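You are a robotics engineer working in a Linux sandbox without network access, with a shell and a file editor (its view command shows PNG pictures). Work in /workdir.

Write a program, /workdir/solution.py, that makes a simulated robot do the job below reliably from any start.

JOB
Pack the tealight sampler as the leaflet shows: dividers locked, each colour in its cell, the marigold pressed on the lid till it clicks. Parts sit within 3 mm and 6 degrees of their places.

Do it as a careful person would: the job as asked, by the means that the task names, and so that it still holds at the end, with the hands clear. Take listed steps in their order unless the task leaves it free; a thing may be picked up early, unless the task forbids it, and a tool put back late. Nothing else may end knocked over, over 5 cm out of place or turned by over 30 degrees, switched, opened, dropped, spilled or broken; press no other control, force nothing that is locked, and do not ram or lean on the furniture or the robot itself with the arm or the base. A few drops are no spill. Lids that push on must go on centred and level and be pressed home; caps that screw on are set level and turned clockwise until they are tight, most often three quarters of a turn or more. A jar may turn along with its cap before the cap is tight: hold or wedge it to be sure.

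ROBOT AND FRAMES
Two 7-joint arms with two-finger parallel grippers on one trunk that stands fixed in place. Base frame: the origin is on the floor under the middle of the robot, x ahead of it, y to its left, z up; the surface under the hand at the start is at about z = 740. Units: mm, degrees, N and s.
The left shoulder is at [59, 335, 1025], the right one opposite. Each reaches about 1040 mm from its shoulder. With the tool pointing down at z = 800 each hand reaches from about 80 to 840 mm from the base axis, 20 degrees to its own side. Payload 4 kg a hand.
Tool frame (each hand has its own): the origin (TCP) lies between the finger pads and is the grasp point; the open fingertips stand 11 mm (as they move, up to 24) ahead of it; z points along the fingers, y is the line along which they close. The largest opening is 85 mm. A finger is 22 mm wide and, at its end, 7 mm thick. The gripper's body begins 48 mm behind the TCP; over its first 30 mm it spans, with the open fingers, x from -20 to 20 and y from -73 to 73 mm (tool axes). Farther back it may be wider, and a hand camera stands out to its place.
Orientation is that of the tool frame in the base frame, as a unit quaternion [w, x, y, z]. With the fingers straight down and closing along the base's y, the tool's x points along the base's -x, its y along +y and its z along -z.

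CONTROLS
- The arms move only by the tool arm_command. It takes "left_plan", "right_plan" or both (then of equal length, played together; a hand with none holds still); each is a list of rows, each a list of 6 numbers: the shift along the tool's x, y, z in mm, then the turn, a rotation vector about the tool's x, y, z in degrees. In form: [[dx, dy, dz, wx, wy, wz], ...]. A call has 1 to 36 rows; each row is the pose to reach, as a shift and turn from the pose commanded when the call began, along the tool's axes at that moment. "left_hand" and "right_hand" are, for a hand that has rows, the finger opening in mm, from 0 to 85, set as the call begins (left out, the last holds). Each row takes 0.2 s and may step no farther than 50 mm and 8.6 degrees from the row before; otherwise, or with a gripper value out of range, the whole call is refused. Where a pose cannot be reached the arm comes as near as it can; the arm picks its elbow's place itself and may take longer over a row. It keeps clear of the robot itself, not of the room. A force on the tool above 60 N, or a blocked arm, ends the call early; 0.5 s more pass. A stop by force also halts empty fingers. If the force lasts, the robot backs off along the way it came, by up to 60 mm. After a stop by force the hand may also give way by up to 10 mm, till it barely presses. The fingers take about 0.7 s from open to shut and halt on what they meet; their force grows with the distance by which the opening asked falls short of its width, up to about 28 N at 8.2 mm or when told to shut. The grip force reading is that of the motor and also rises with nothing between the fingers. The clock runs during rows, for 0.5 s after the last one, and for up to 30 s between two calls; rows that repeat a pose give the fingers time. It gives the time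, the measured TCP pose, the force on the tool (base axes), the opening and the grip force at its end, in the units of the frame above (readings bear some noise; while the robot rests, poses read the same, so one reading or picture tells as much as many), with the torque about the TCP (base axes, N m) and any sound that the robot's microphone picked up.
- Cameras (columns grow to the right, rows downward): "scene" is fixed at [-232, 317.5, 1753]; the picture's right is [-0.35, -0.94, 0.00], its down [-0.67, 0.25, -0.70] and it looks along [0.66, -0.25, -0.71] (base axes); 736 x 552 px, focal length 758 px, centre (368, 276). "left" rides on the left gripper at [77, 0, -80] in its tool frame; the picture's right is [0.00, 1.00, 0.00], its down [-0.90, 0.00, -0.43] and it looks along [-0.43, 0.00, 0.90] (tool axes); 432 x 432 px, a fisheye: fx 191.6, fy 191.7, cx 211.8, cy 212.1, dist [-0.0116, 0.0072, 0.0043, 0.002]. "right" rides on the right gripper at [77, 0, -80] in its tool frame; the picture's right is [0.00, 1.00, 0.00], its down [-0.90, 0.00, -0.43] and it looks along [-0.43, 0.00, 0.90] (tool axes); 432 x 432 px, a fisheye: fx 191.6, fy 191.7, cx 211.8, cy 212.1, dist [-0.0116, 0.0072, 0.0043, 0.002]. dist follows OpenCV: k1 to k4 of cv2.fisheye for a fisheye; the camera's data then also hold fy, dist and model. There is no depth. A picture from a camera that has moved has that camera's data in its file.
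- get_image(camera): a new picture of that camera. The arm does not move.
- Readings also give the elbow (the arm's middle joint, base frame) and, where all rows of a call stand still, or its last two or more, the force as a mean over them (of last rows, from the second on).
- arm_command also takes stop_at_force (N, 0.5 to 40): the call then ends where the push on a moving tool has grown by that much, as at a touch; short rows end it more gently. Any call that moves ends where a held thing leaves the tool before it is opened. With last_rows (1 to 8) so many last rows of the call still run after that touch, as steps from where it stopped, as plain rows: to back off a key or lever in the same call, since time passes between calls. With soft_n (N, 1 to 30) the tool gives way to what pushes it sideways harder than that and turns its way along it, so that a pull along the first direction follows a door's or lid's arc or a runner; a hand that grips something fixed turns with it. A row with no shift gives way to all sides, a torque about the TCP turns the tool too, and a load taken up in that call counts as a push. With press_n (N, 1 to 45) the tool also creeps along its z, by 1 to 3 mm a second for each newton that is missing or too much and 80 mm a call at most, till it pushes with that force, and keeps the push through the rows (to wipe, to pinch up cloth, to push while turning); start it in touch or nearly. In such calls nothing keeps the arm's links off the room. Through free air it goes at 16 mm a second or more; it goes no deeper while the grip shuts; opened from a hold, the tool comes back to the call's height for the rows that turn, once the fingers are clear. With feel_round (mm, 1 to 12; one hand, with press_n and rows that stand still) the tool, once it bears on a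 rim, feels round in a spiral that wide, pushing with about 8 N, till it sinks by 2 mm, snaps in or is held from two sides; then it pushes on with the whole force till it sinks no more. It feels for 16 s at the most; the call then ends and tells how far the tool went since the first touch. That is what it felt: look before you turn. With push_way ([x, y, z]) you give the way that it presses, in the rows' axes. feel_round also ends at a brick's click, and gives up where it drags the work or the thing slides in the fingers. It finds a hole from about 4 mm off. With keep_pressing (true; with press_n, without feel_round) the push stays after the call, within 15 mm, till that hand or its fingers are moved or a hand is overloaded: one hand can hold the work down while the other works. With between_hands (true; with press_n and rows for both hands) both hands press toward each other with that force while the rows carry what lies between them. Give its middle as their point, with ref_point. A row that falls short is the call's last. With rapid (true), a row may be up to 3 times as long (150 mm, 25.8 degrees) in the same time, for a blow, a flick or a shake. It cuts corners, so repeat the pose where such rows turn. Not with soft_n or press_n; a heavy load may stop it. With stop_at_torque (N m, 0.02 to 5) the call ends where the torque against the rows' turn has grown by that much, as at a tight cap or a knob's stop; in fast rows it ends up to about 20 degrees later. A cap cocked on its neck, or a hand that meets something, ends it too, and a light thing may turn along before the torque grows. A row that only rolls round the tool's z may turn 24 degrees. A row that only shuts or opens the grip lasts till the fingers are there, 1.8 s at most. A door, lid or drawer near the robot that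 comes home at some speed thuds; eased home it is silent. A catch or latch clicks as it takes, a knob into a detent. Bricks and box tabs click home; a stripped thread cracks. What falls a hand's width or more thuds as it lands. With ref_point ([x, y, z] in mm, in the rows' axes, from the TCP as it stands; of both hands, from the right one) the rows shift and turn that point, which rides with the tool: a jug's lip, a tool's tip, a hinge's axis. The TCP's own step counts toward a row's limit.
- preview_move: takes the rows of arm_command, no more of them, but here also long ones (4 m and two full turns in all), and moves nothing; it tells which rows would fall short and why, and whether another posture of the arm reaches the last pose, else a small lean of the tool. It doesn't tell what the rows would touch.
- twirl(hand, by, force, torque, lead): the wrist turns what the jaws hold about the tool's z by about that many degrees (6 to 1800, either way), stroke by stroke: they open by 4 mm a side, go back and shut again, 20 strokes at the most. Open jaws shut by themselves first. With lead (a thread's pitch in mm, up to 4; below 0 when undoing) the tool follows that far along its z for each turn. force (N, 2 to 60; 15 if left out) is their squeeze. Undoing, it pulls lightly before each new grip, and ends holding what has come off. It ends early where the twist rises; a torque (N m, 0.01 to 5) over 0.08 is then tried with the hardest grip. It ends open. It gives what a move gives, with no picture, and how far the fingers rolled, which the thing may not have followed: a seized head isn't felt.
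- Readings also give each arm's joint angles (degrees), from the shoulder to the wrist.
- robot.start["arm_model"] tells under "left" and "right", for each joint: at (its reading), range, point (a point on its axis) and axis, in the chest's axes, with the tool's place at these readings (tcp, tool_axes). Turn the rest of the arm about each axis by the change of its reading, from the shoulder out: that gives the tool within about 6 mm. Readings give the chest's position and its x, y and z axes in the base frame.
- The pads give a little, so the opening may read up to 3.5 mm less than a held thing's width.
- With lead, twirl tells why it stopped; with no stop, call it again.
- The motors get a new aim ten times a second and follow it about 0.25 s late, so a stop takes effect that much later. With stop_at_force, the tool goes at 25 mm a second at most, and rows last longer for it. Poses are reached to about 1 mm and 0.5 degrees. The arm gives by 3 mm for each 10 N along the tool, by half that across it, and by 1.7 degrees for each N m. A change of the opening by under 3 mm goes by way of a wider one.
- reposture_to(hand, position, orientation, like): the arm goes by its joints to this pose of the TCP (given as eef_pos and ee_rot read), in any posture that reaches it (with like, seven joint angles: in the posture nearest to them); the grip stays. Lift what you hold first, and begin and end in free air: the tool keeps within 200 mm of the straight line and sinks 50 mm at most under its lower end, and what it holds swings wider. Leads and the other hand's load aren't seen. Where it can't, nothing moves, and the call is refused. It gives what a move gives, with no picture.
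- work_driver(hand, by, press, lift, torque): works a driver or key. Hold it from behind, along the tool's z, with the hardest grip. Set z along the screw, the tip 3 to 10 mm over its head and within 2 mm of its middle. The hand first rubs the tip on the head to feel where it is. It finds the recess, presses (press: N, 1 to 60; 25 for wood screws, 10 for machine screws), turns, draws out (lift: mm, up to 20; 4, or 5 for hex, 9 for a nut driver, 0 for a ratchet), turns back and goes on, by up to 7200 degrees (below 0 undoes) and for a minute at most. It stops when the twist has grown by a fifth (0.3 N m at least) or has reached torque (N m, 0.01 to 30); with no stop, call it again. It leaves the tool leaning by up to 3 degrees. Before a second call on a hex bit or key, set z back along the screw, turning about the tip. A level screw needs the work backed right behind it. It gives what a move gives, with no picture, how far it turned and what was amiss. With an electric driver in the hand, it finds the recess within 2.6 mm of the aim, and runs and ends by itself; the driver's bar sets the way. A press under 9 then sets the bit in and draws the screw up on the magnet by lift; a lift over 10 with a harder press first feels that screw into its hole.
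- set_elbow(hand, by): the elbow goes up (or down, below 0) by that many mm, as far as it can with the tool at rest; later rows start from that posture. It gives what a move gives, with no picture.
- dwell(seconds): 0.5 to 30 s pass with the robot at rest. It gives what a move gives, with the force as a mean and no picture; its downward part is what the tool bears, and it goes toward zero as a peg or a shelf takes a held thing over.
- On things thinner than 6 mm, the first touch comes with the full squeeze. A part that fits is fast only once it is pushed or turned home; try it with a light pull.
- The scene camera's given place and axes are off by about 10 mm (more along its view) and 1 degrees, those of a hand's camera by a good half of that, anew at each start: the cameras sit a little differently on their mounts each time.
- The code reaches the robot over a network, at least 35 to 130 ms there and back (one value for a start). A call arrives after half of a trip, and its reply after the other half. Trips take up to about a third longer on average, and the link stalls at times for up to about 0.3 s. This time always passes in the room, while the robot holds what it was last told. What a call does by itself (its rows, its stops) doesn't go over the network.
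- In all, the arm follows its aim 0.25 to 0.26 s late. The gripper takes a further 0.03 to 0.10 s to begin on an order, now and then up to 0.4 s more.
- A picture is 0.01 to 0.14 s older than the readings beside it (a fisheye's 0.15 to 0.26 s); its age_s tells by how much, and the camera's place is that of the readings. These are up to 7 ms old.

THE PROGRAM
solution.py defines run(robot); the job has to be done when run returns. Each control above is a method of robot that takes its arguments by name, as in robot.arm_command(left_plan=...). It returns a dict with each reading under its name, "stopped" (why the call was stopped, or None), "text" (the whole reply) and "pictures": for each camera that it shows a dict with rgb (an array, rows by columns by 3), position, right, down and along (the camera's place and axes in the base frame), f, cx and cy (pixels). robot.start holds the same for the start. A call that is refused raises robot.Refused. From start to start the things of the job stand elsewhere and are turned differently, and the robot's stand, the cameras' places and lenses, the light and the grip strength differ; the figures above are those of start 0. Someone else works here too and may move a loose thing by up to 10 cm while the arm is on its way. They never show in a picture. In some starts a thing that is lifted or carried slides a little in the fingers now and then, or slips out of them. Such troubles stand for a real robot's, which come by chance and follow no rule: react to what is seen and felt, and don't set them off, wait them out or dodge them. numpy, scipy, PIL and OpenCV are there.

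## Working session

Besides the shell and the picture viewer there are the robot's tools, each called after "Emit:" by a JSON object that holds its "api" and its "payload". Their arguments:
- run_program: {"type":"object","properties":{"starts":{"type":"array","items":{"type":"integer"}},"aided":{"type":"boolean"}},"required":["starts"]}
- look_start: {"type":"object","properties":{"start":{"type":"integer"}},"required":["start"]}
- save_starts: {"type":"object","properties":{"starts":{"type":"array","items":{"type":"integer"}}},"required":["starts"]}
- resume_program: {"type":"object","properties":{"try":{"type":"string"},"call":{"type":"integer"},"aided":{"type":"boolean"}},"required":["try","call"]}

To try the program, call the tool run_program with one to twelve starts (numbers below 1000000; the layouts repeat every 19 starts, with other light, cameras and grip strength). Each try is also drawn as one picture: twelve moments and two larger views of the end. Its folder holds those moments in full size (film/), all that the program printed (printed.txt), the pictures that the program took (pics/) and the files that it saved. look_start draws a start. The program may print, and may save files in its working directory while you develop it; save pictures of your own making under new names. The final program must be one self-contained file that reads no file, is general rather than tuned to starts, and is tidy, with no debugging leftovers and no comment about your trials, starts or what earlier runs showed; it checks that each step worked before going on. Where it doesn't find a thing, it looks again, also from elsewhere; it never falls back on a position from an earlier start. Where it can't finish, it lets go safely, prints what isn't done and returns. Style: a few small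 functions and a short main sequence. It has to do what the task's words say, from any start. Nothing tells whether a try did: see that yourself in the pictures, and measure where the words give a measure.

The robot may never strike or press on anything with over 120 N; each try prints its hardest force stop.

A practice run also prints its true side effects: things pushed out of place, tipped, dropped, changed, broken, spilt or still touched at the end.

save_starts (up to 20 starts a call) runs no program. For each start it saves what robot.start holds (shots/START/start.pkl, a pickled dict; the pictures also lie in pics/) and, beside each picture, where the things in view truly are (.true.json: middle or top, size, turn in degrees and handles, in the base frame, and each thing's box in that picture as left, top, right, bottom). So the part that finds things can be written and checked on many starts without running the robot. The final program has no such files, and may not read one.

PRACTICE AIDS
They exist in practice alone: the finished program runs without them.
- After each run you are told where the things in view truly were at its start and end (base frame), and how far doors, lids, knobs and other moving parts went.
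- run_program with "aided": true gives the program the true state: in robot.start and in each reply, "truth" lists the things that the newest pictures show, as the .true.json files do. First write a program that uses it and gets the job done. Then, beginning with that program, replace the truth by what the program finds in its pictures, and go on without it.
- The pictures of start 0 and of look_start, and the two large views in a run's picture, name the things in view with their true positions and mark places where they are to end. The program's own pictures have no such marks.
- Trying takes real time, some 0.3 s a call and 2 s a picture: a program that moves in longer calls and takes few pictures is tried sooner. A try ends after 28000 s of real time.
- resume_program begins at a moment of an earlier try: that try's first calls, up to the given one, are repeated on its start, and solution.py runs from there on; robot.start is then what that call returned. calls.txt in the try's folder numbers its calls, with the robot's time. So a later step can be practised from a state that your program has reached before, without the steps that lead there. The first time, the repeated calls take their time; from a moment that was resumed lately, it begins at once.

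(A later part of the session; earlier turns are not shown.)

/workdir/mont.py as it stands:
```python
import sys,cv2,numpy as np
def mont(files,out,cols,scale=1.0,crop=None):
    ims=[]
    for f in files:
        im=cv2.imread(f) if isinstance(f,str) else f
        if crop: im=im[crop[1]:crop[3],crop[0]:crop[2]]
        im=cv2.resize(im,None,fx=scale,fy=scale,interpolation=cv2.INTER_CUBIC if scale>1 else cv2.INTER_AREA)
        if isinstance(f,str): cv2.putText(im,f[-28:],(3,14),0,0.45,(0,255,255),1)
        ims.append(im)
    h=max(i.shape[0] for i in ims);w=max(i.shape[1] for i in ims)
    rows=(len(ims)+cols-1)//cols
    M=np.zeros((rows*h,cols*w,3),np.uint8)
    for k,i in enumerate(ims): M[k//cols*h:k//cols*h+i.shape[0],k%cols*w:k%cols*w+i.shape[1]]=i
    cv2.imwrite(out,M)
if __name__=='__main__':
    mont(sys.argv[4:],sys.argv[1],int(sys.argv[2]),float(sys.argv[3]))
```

View /workdir/v/m1.png

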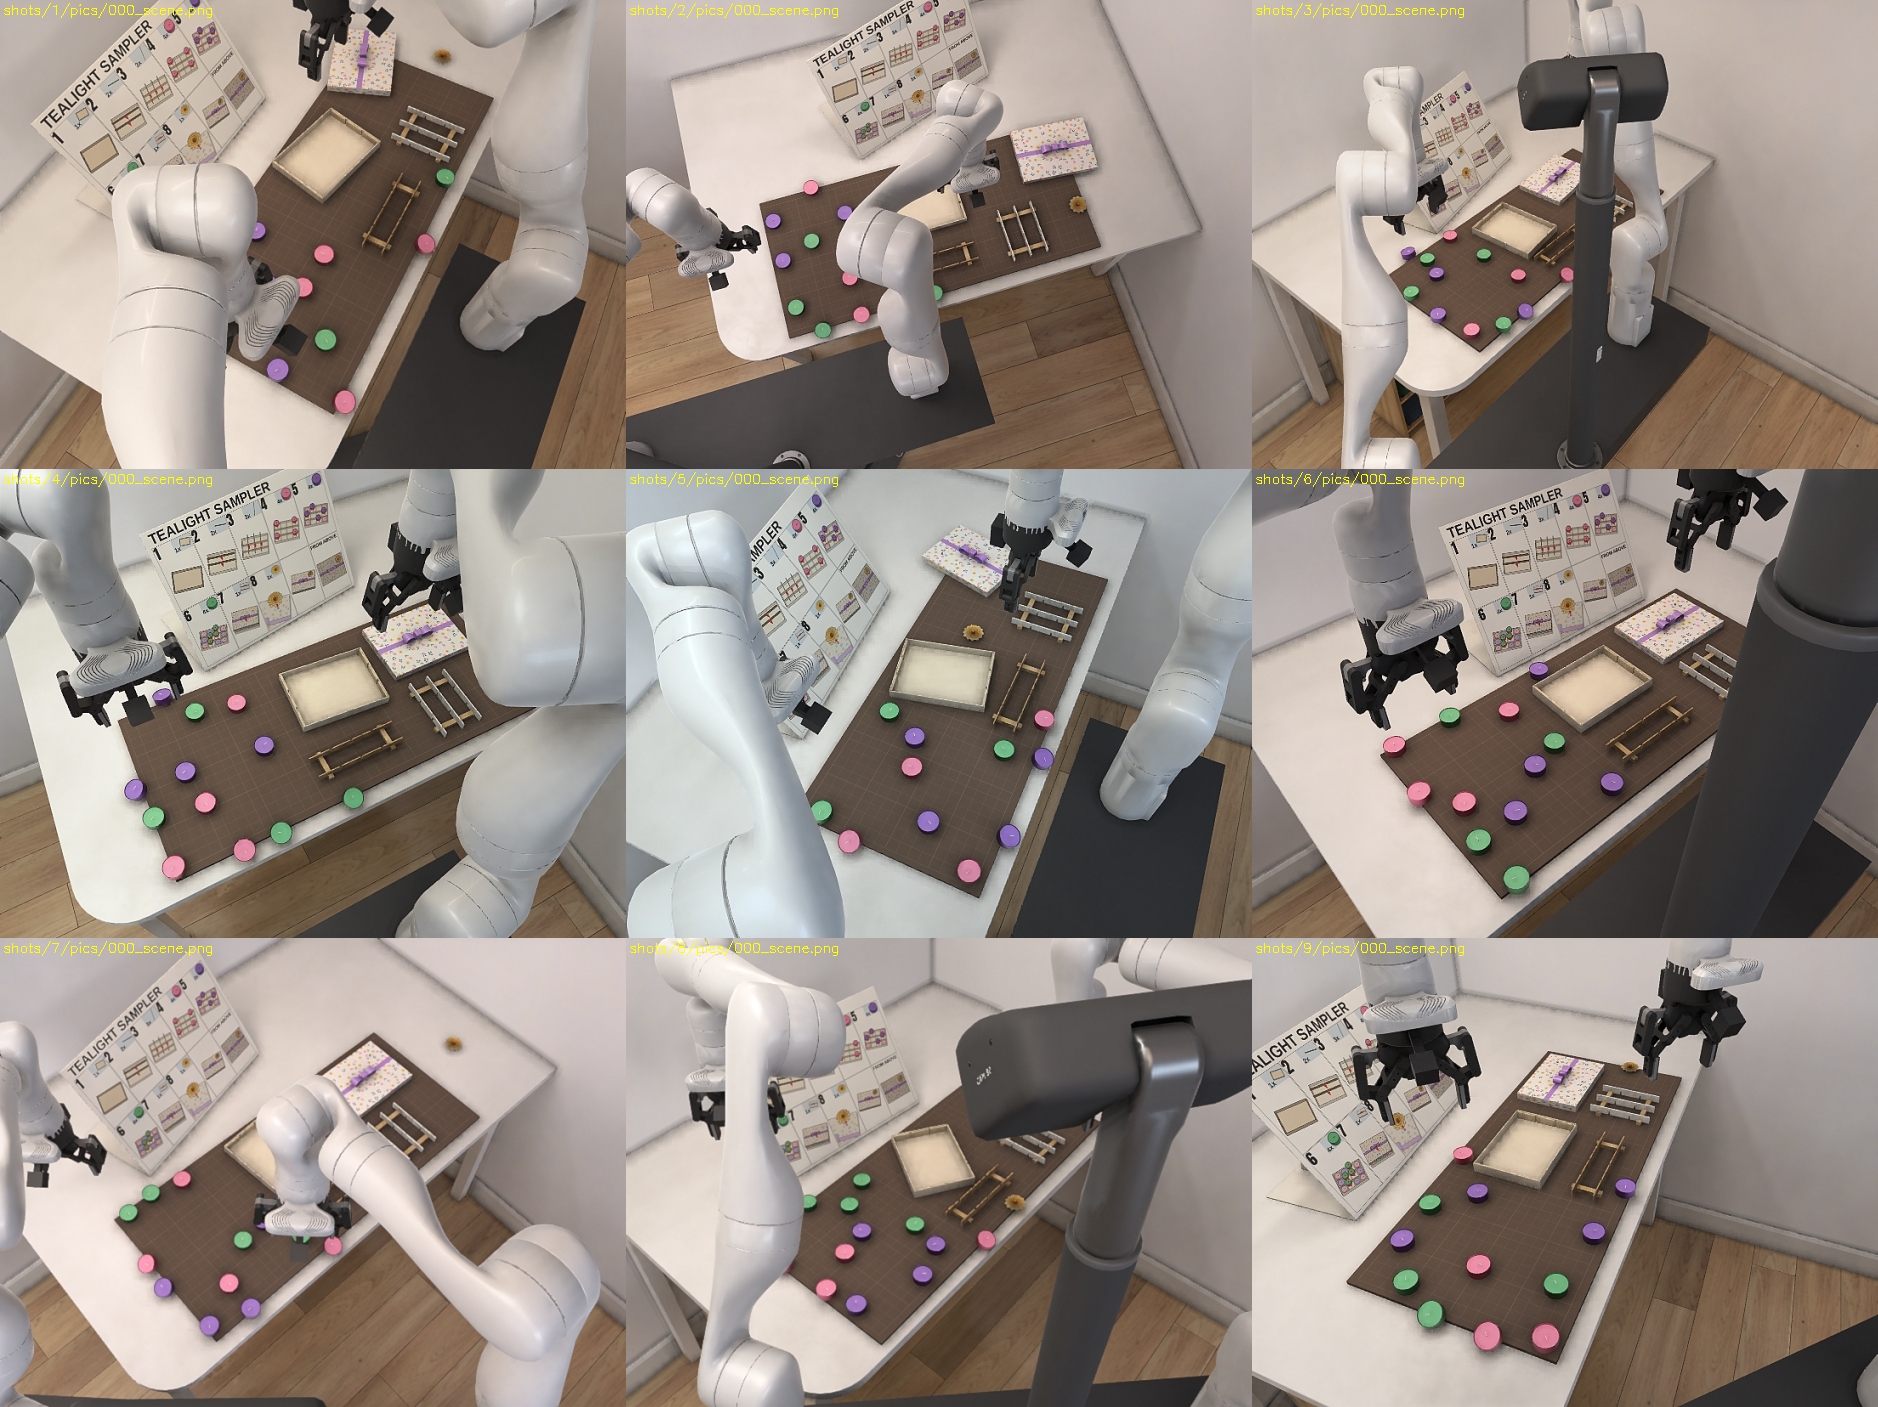

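View /workdir/v/m2.png

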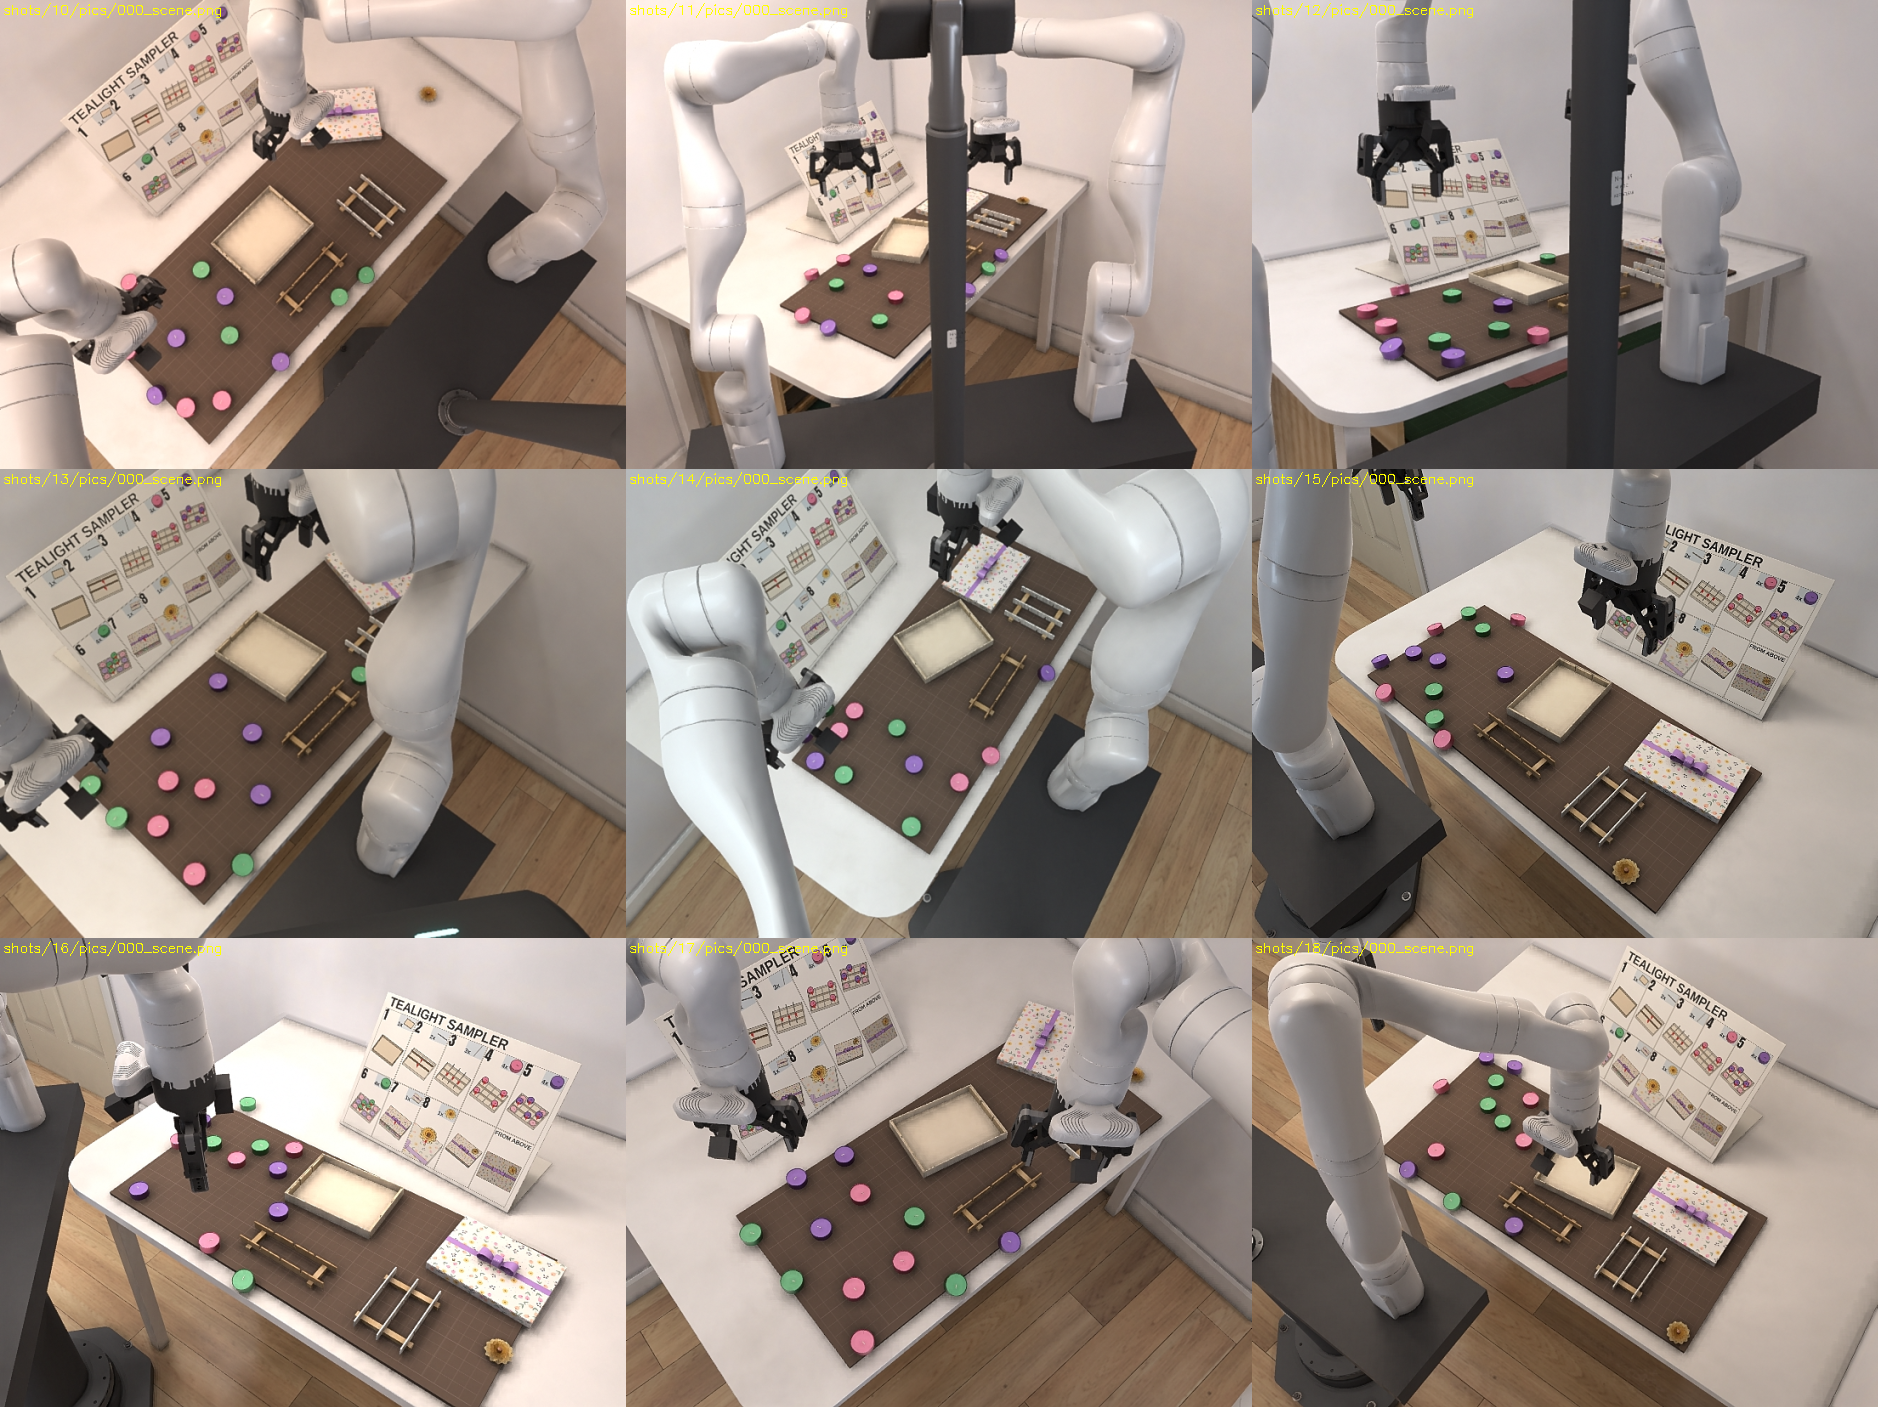

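```bash
cd /workdir; python3 - <<'E'
import cv2
from mont import mont
L=[(4,(150,0,440,240)),(6,(200,0,490,250)),(16,(380,50,680,330)),(13,(0,0,310,280))]
ims=[cv2.resize(cv2.imread(f'shots/{s}/pics/000_scene.png')[c[1]:c[3],c[0]:c[2]],None,fx=3,fy=3,interpolation=cv2.INTER_CUBIC) for s,c in L]
mont(ims,'v/a.png',2)
E
```

```text
(no output)
```

View /workdir/v/a.png

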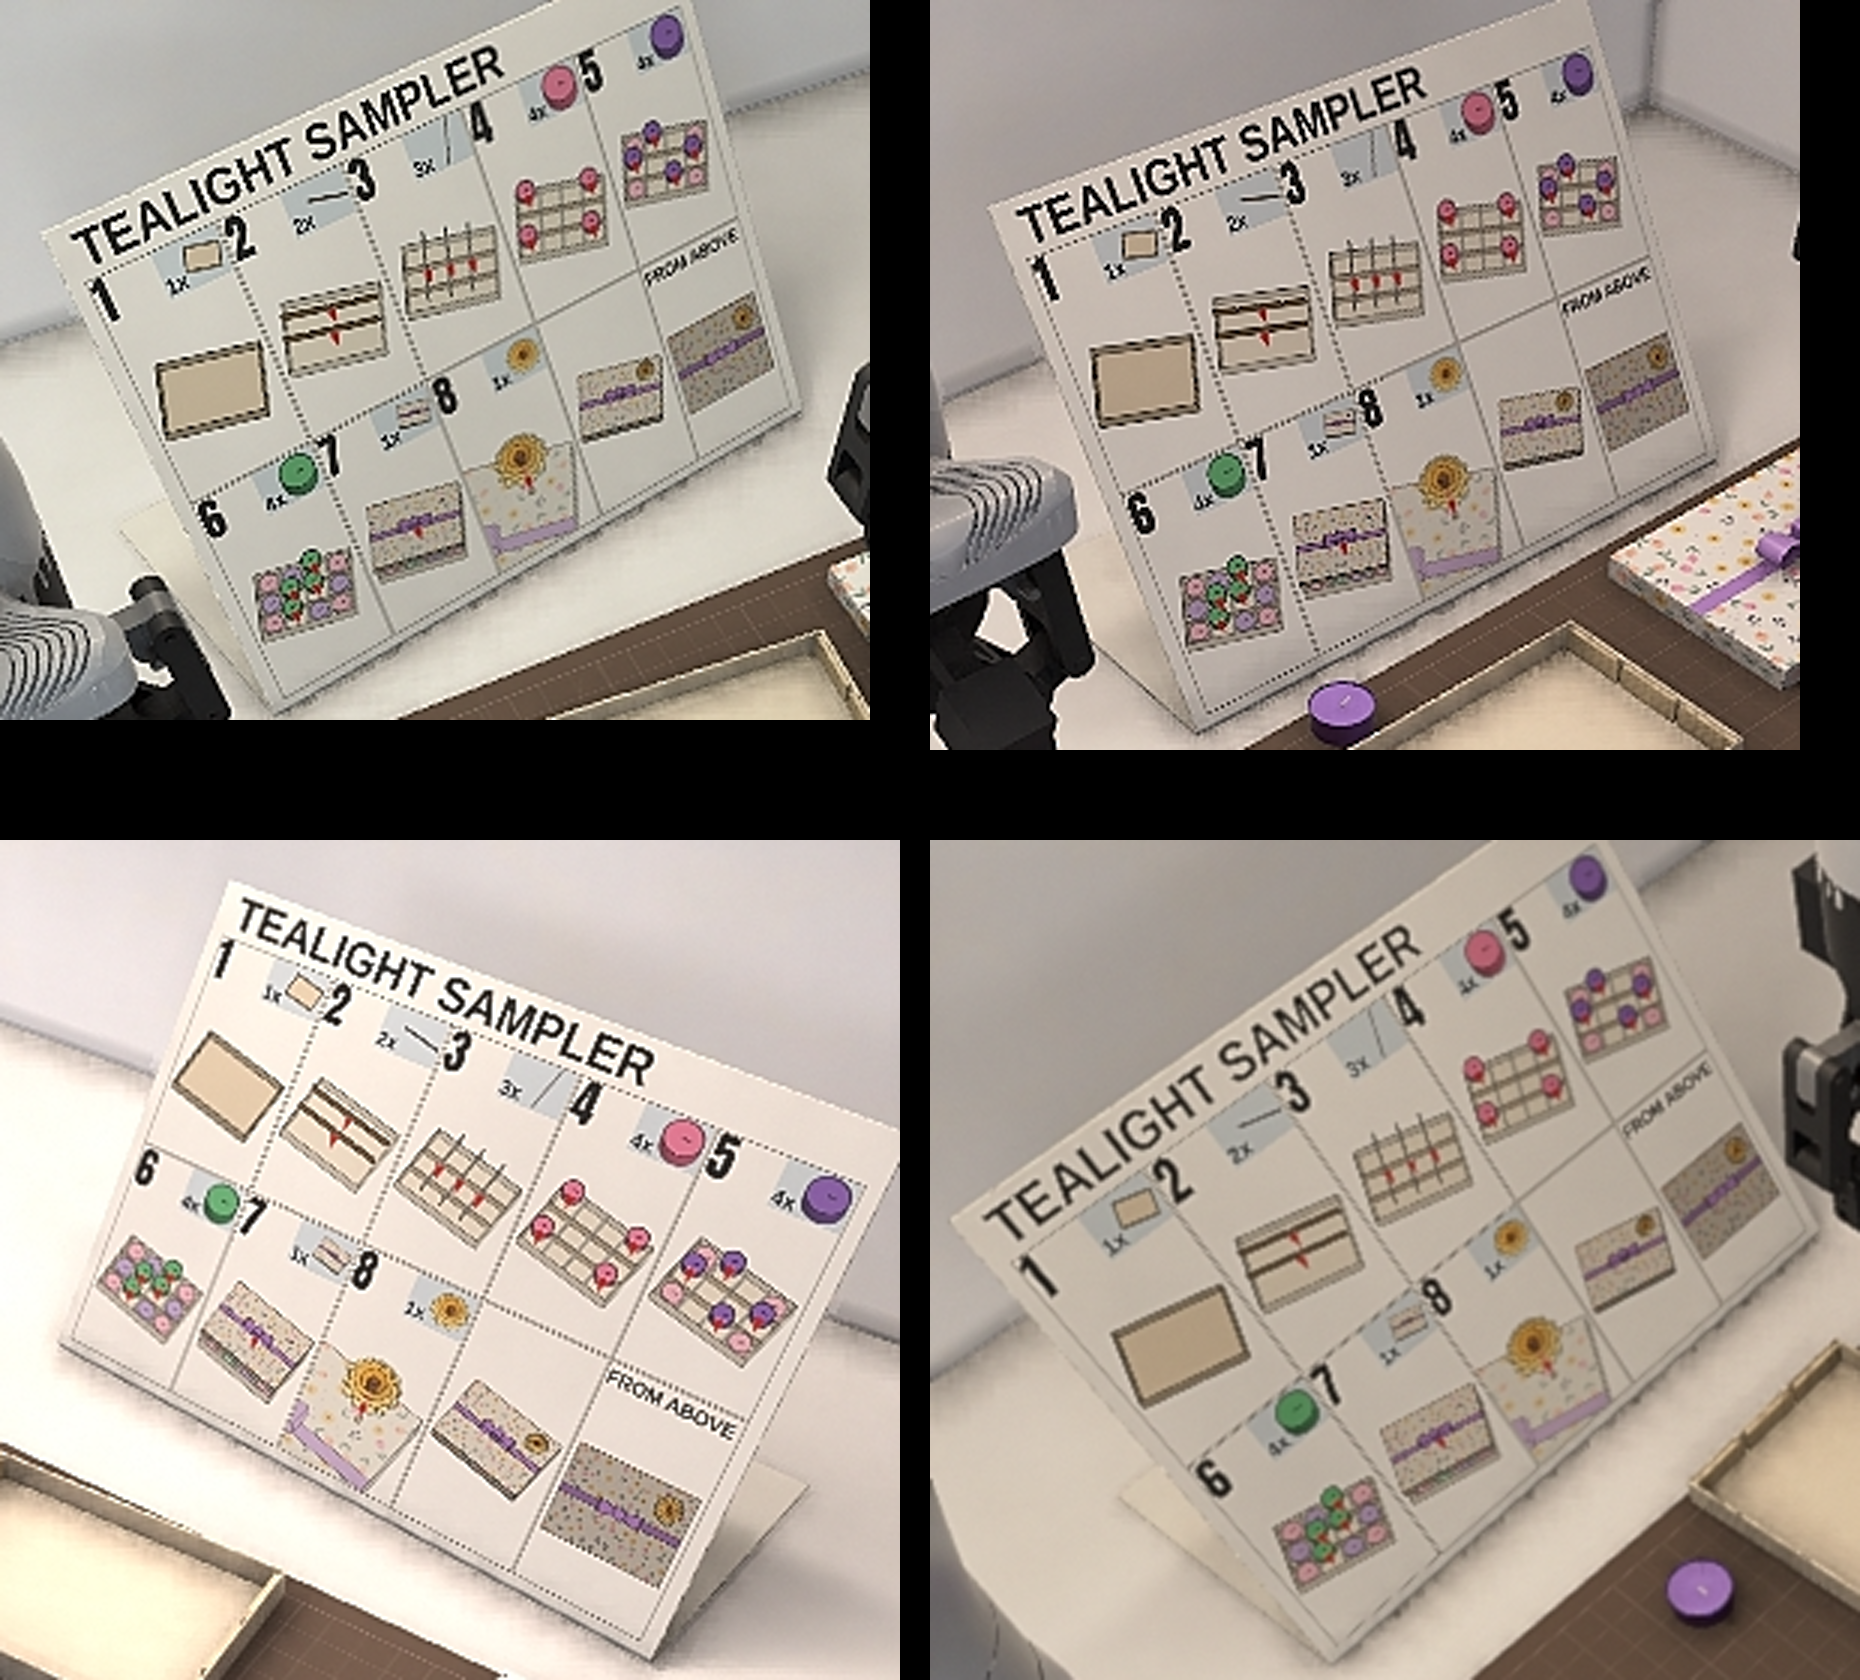

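Emit:
{"api": "look_start", "payload": {"start": 6}}

```text
clock: 0.0
left_eef_pos: [375.8, -17.5, 1023.8]
left_ee_rot: [0.0, 0.0, 1.0, 0.0]
left_force: [0.0, -0.2, -0.1]
left_ft_torque: [0.02, 0.01, 0.03]
left_finger_gap: 85.1
left_grip_force: 0.1
left_joint angles: [43.2, 23.4, -6.7, 81.1, 2.8, 75.6, 130.0]
left_elbow: [183.0, 220.0, 1408.0]
right_eef_pos: [299.6, -453.4, 1095.2]
right_ee_rot: [0.0, 0.0, 1.0, 0.0]
right_force: [0.6, 0.7, -0.4]
right_ft_torque: [0.01, 0.01, -0.02]
right_finger_gap: 85.2
right_grip_force: 0.0
right_joint angles: [-53.0, -5.7, -22.3, 102.3, -2.2, 83.0, -148.9]
right_elbow: [28.8, -298.2, 1442.9]
chest position: [-0.1, 0.2, 1024.8]
chest axes: [[1.0, 0.0004, 0.0], [-0.0004, 1.0, 0.0], [0.0, 0.0, 1.0]]
pictures: runs/002_start6/pics/000_scene.png, runs/002_start6/pics/000_right.png, runs/002_start6/pics/000_left.png
```

```bash
cd /workdir; cat > lib0.py <<'E'
import numpy as np, cv2, pickle
from scipy.spatial.transform import Rotation as Rot
def quat2R(q): return Rot.from_quat([q[1],q[2],q[3],q[0]]).as_matrix()
def R2quat(R):
    q=Rot.from_matrix(R).as_quat(); return [float(q[3]),float(q[0]),float(q[1]),float(q[2])]
def rv(v): return Rot.from_rotvec(np.radians(v)).as_matrix()
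def down(yaw,pitch=0): return rv([0,0,yaw])@rv([0,-pitch,0])@np.diag([-1.,1,-1])
class H:
    def __init__(s,robot,name):
        s.r=robot;s.n=name;s.last=robot.start;s.k=0
    def pose(s): return np.array(s.last[s.n+'_eef_pos']),quat2R(s.last[s.n+'_ee_rot'])
    def go(s,p,R=None,step=40,hold=0,grip=None,**kw):
        p0,R0=s.pose()
        if R is None:R=R0
        d=R0.T@(np.array(p,float)-p0);w=np.degrees(Rot.from_matrix(R0.T@R).as_rotvec())
        n=int(max(1,np.ceil(np.linalg.norm(d)/step),np.ceil(np.linalg.norm(w)/8)))
        rows=[list(map(float,np.r_[d,w]*(i+1)/n)) for i in range(n)]
        rows+=[rows[-1]]*hold
        if grip is not None: kw[s.n+'_hand']=grip
        s.last=s.r.arm_command(**{s.n+'_plan':rows},**kw)
        return s.last
    def snap(s,tag):
        r=s.r.get_image(camera=s.n)
        pic=r['pictures'][s.n]
        pickle.dump((pic,s.pose(),r.get('truth')),open(f'{tag}.pkl','wb'))
        cv2.imwrite(f'{tag}.png',pic['rgb'][...,::-1])
        return r
E
cat lib0.py > solution.py; cat >> solution.py <<'E'
import time
def run(robot):
    h=H(robot,'right')
    print(robot.start.get('truth'))
    t=time.time()
    r=h.go([380,-430,1000],down(0)); print(time.time()-t); print(r['text']); print(r.keys(), r['pictures'].keys())
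    r=h.snap('a0'); print(r['text']); print(r.keys(), r.get('truth'))
    for i,(p,R) in enumerate([([520,-440,1010],down(0,55)),([560,-520,950],down(0,60)),([560,-520,900],down(0,60)),([540,-440,900],down(0,50)),
        ([480,-440,860],down(0,0)),([450,-420,810],down(-45,0)),([500,-640,860],down(0,0)),([350,-640,830],down(-45,0)),([330,-430,830],down(-45,0))]):
        r=h.go(p,R,hold=1); print(i,r['right_eef_pos'],r['right_joint angles'],r['stopped'],r['clock'])
        h.snap(f'b{i}')
E
```

```text
(no output)
```

Emit:
{"api": "run_program", "payload": {"starts": [6], "aided": true}}

```text
start 6: the program ran to its end; ended at 20 s after 20 calls; force stops 0; side effects: none; picture: runs/003_start6/film.png
truly, at the start (base frame, mm): sampler tray middle [454.0, -400.0, 758.0], turned -90.0 degrees; long divider middle [284.0, -400.0, 760.0], turned -90.0 degrees; long divider middle [324.0, -400.0, 760.0], turned -90.0 degrees; short divider middle [319.0, -573.0, 760.0], turned 0.0 degrees; short divider middle [319.0, -615.0, 760.0], turned 0.0 degrees; short divider middle [319.0, -657.0, 760.0], turned 0.0 degrees; rose tealight middle [569.0, -36.0, 756.0], turned -18.0 degrees; lavender tealight middle [375.0, -192.0, 756.0], turned -164.0 degrees; mint tealight middle [565.0, -147.0, 756.0], turned -180.0 degrees; rose tealight middle [506.0, -237.0, 756.0], turned -86.0 degrees; lavender tealight middle [263.0, -263.0, 756.0], turned -164.0 degrees; mint tealight middle [393.0, -250.0, 756.0], turned -177.0 degrees; mint tealight middle [232.0, -41.0, 756.0], turned 62.0 degrees; lavender tealight middle [557.0, -350.0, 756.0], turned -84.0 degrees; rose tealight middle [455.0, -16.0, 756.0], turned -19.0 degrees; mint tealight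 middle [318.0, -36.0, 756.0], turned -3.0 degrees
truly, at the end (base frame, mm): sampler tray middle [454.0, -400.0, 758.0], turned -90.0 degrees; long divider middle [284.0, -400.0, 760.0], turned -90.0 degrees; long divider middle [324.0, -400.0, 760.0], turned -90.0 degrees; short divider middle [319.0, -573.0, 760.0], turned 0.0 degrees; short divider middle [319.0, -615.0, 760.0], turned 0.0 degrees; short divider middle [319.0, -657.0, 760.0], turned 0.0 degrees; rose tealight middle [569.0, -36.0, 756.0], turned -18.0 degrees; lavender tealight middle [375.0, -192.0, 756.0], turned -164.0 degrees; mint tealight middle [565.0, -147.0, 756.0], turned -180.0 degrees; rose tealight middle [506.0, -237.0, 756.0], turned -86.0 degrees; lavender tealight middle [263.0, -263.0, 756.0], turned -164.0 degrees; mint tealight middle [393.0, -250.0, 756.0], turned -177.0 degrees; mint tealight middle [232.0, -41.0, 756.0], turned 62.0 degrees; lavender tealight middle [557.0, -350.0, 756.0], turned -84.0 degrees; rose tealight middle [455.0, -16.0, 756.0], turned -19.0 degrees; mint tealight middle [318.0, -36.0, 756.0], turned -3.0 degrees
752.0, 768.0]}, {'name': 'short divider', 'centre': [319.0, -615.0, 760.0], 'size': [132.0, 2.0, 16.0], 'yaw': 0.0, 'tilt': 0, 'foot_top_z': [752.0, 768.0]}, {'name': 'short divider', 'centre': [319.0, -657.0, 760.0], 'size': [132.0, 2.0, 16.0], 'yaw': 0.0, 'tilt': 0, 'foot_top_z': [752.0, 768.0]}, {'name': 'rose tealight', 'centre': [569.0, -36.0, 756.0], 'size': [38.0, 38.0, 17.0], 'yaw': -18.0, 'tilt': 0, 'foot_top_z': [748.0, 765.0]}, {'name': 'lavender tealight', 'centre': [375.0, -192.0, 756.0], 'size': [38.0, 38.0, 17.0], 'yaw': -164.0, 'tilt': 0, 'foot_top_z': [748.0, 765.0]}, {'name': 'mint tealight', 'centre': [565.0, -147.0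, 756.0], 'size': [38.0, 38.0, 17.0], 'yaw': -180.0, 'tilt': 0, 'foot_top_z': [748.0, 765.0]}, {'name': 'rose tealight', 'centre': [506.0, -237.0, 756.0], 'size': [38.0, 38.0, 17.0], 'yaw': -86.0, 'tilt': 0, 'foot_top_z': [748.0, 765.0]}, {'name': 'lavender tealight', 'centre': [263.0, -263.0, 756.0], 'size': [38.0, 38.0, 17.0], 'yaw': -164.0, 'tilt': 0, 'foot_top_z': [748.0, 765.0]}, {'name': 'mint tealight', 'centre': [393.0, -250.0, 756.0], 'size': [38.0, 38.0, 17.0], 'yaw': -177.0, 'tilt': 0, 'foot_top_z': [748.0, 765.0]}, {'name': 'mint tealight', 'centre': [232.0, -41.0, 756.0], 'size': [38.0, 38.0, 17.0], 'yaw': 62.0, 'tilt': 0, 'foot_top_z': [748.0, 765.0]}, {'name': 'lavender tealight', 'centre': [557.0, -350.0, 756.0], 'size': [38.0, 38.0, 17.0], 'yaw': -84.0, 'tilt': 0, 'foot_top_z': [748.0, 765.0]}, {'name': 'rose tealight', 'centre': [455.0, -16.0, 756.0], 'size': [38.0, 38.0, 17.0], 'yaw': -19.0, 'tilt': 0, 'foot_top_z': [748.0, 765.0]}, {'name': 'mint tealight', 'centre': [318.0, -36.0, 756.0], 'size': [38.0, 38.0, 17.0], 'yaw': -3.0, 'tilt': 0, 'foot_top_z': [748.0, 765.0]}]
0 [519.0, -442.0, 1010.9] [-56.9, 8.7, -31.1, 136.5, -127.6, 23.4, -30.5] None 5.5
1 [559.9, -520.1, 948.9] [-51.9, 28.6, -16.2, 132.5, -135.0, 40.2, -9.8] None 6.9
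2 [560.0, -519.6, 901.2] [-49.0, 36.8, -13.2, 134.1, -141.2, 47.2, 0.3] None 8.2
3 [540.3, -440.6, 899.0] [-34.6, 27.4, -12.8, 138.6, -155.2, 34.5, -1.3] None 9.7
4 [480.2, -439.7, 860.9] [-42.6, 37.3, -42.7, 103.4, -148.2, -51.9, -14.5] None 12.1
5 [449.7, -420.4, 810.2] [-32.2, 35.8, -27.0, 112.9, -154.3, -37.5, -56.3] None 14.2
6 [500.4, -640.5, 859.3] [-63.2, 53.8, -55.7, 81.3, -134.5, -68.7, 2.5] None 16.2
7 [350.2, -638.6, 830.7] [-77.2, 41.5, -46.7, 107.1, -140.2, -49.2, -35.1] None 18.3
8 [330.1, -429.8, 829.4] [-55.2, 28.1, -46.0, 131.6, -142.3, -34.0, -65.0] None 20.4
```

```bash
cd /workdir; ls -R runs/003_start6 | head -70; cat runs/003_start6/calls.txt | cut -c1-200; cut -c1-300 runs/003_start6/printed.txt | head -60; python3 mont.py v/a.png 3 1.5 runs/003_start6/b?.png
```

```text
runs/003_start6:
a0.pkl
a0.png
b0.pkl
b0.png
b1.pkl
b1.png
b2.pkl
b2.png
b3.pkl
b3.png
b4.pkl
b4.png
b5.pkl
b5.png
b6.pkl
b6.png
b7.pkl
b7.png
b8.pkl
b8.png
calls.txt
film
film.png
pics
printed.txt
solution.py

runs/003_start6/film:
00_0s.png
01_0s.png
02_5s.png
03_5s.png
04_5s.png
05_12s.png
06_12s.png
07_18s.png
08_18s.png
09_18s.png
10_20s.png
11_20s.png

runs/003_start6/pics:
000_left.json
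000_left.png
000_right.json
000_right.png
000_scene.json
000_scene.png
002_right.json
002_right.png
005_right.json
005_right.png
007_right.json
007_right.png
009_right.json
009_right.png
011_right.json
011_right.png
014_right.json
014_right.png
016_right.json
016_right.png
018_right.json
018_right.png
021_right.json
021_right.png
023_right.json
023_right.png
1 1.6 s arm_command
2 1.6 s get_image
3 5.5 s arm_command
4 5.5 s get_image
5 6.9 s arm_command
6 7.0 s get_image
7 8.2 s arm_command
8 8.2 s get_image
9 9.7 s arm_command
10 9.7 s get_image
11 12.1 s arm_command
12 12.2 s get_image
13 14.2 s arm_command
14 14.2 s get_image
15 16.2 s arm_command
16 16.3 s get_image
17 18.3 s arm_command
18 18.4 s get_image
19 20.4 s arm_command
20 20.4 s get_image
[{'name': 'sampler tray', 'centre': [454.0, -400.0, 758.0], 'size': [188.0, 137.0, 21.0], 'yaw': -90.0, 'tilt': 0, 'foot_top_z': [748.0, 769.0]}, {'name': 'long divider', 'centre': [284.0, -400.0, 760.0], 'size': [183.0, 2.0, 16.0], 'yaw': -90.0, 'tilt': 0, 'foot_top_z': [752.0, 768.0]}, {'name': 'l
1.4647321701049805
clock: 1.6
left_eef_pos: [375.8, -17.5, 1023.9]
left_ee_rot: [0.0, 0.0, 1.0, 0.0]
left_force: [-0.4, -0.3, 0.5]
left_ft_torque: [0.01, 0.03, -0.03]
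left_finger_gap: 85.1
left_grip_force: 0.1
left_joint angles: [43.2, 23.4, -6.7, 81.1, 2.8, 75.6, 129.9]
left_elbow: [183.0, 220.0, 1408.0]
right_eef_pos: [380.4, -428.6, 999.8]
right_ee_rot: [-0.001, -0.001, 1.0, 0.0]
right_force: [0.3, -0.9, -0.3]
right_ft_torque: [0.0, -0.05, 0.0]
right_finger_gap: 85.2
right_grip_force: 0.0
right_joint angles: [-43.0, 8.8, -29.3, 107.3, 4.7, 65.2, -168.0]
right_elbow: [101.8, -378.9, 1441.6]
right joints allow a turn about the tool's z of: [10.0, -360.0]
chest position: [-0.1, 0.2, 1024.8]
chest axes: [[1.0, 0.0001, 0.0], [-0.0001, 1.0, 0.0], [0.0, 0.0, 1.0]]
dict_keys(['stopped', 'text', 'clock', 'left_eef_pos', 'left_ee_rot', 'left_force', 'left_ft_torque', 'left_finger_gap', 'left_grip_force', 'left_joint angles', 'left_elbow', 'right_eef_pos', 'right_ee_rot', 'right_force', 'right_ft_torque', 'right_finger_gap', 'right_grip_force', 'right_joint angle
taken
dict_keys(['stopped', 'text', 'taken', 'truth', 'pictures']) [{'name': 'sampler tray', 'centre': [454.0, -400.0, 758.0], 'size': [188.0, 137.0, 21.0], 'yaw': -90.0, 'tilt': 0, 'foot_top_z': [748.0, 769.0]}, {'name': 'long divider', 'centre': [284.0, -400.0, 760.0], 'size': [183.0, 2.0, 16.0], 'yaw':
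0 [519.0, -442.0, 1010.9] [-56.9, 8.7, -31.1, 136.5, -127.6, 23.4, -30.5] None 5.5
1 [559.9, -520.1, 948.9] [-51.9, 28.6, -16.2, 132.5, -135.0, 40.2, -9.8] None 6.9
2 [560.0, -519.6, 901.2] [-49.0, 36.8, -13.2, 134.1, -141.2, 47.2, 0.3] None 8.2
3 [540.3, -440.6, 899.0] [-34.6, 27.4, -12.8, 138.6, -155.2, 34.5, -1.3] None 9.7
4 [480.2, -439.7, 860.9] [-42.6, 37.3, -42.7, 103.4, -148.2, -51.9, -14.5] None 12.1
5 [449.7, -420.4, 810.2] [-32.2, 35.8, -27.0, 112.9, -154.3, -37.5, -56.3] None 14.2
6 [500.4, -640.5, 859.3] [-63.2, 53.8, -55.7, 81.3, -134.5, -68.7, 2.5] None 16.2
7 [350.2, -638.6, 830.7] [-77.2, 41.5, -46.7, 107.1, -140.2, -49.2, -35.1] None 18.3
8 [330.1, -429.8, 829.4] [-55.2, 28.1, -46.0, 131.6, -142.3, -34.0, -65.0] None 20.4
```

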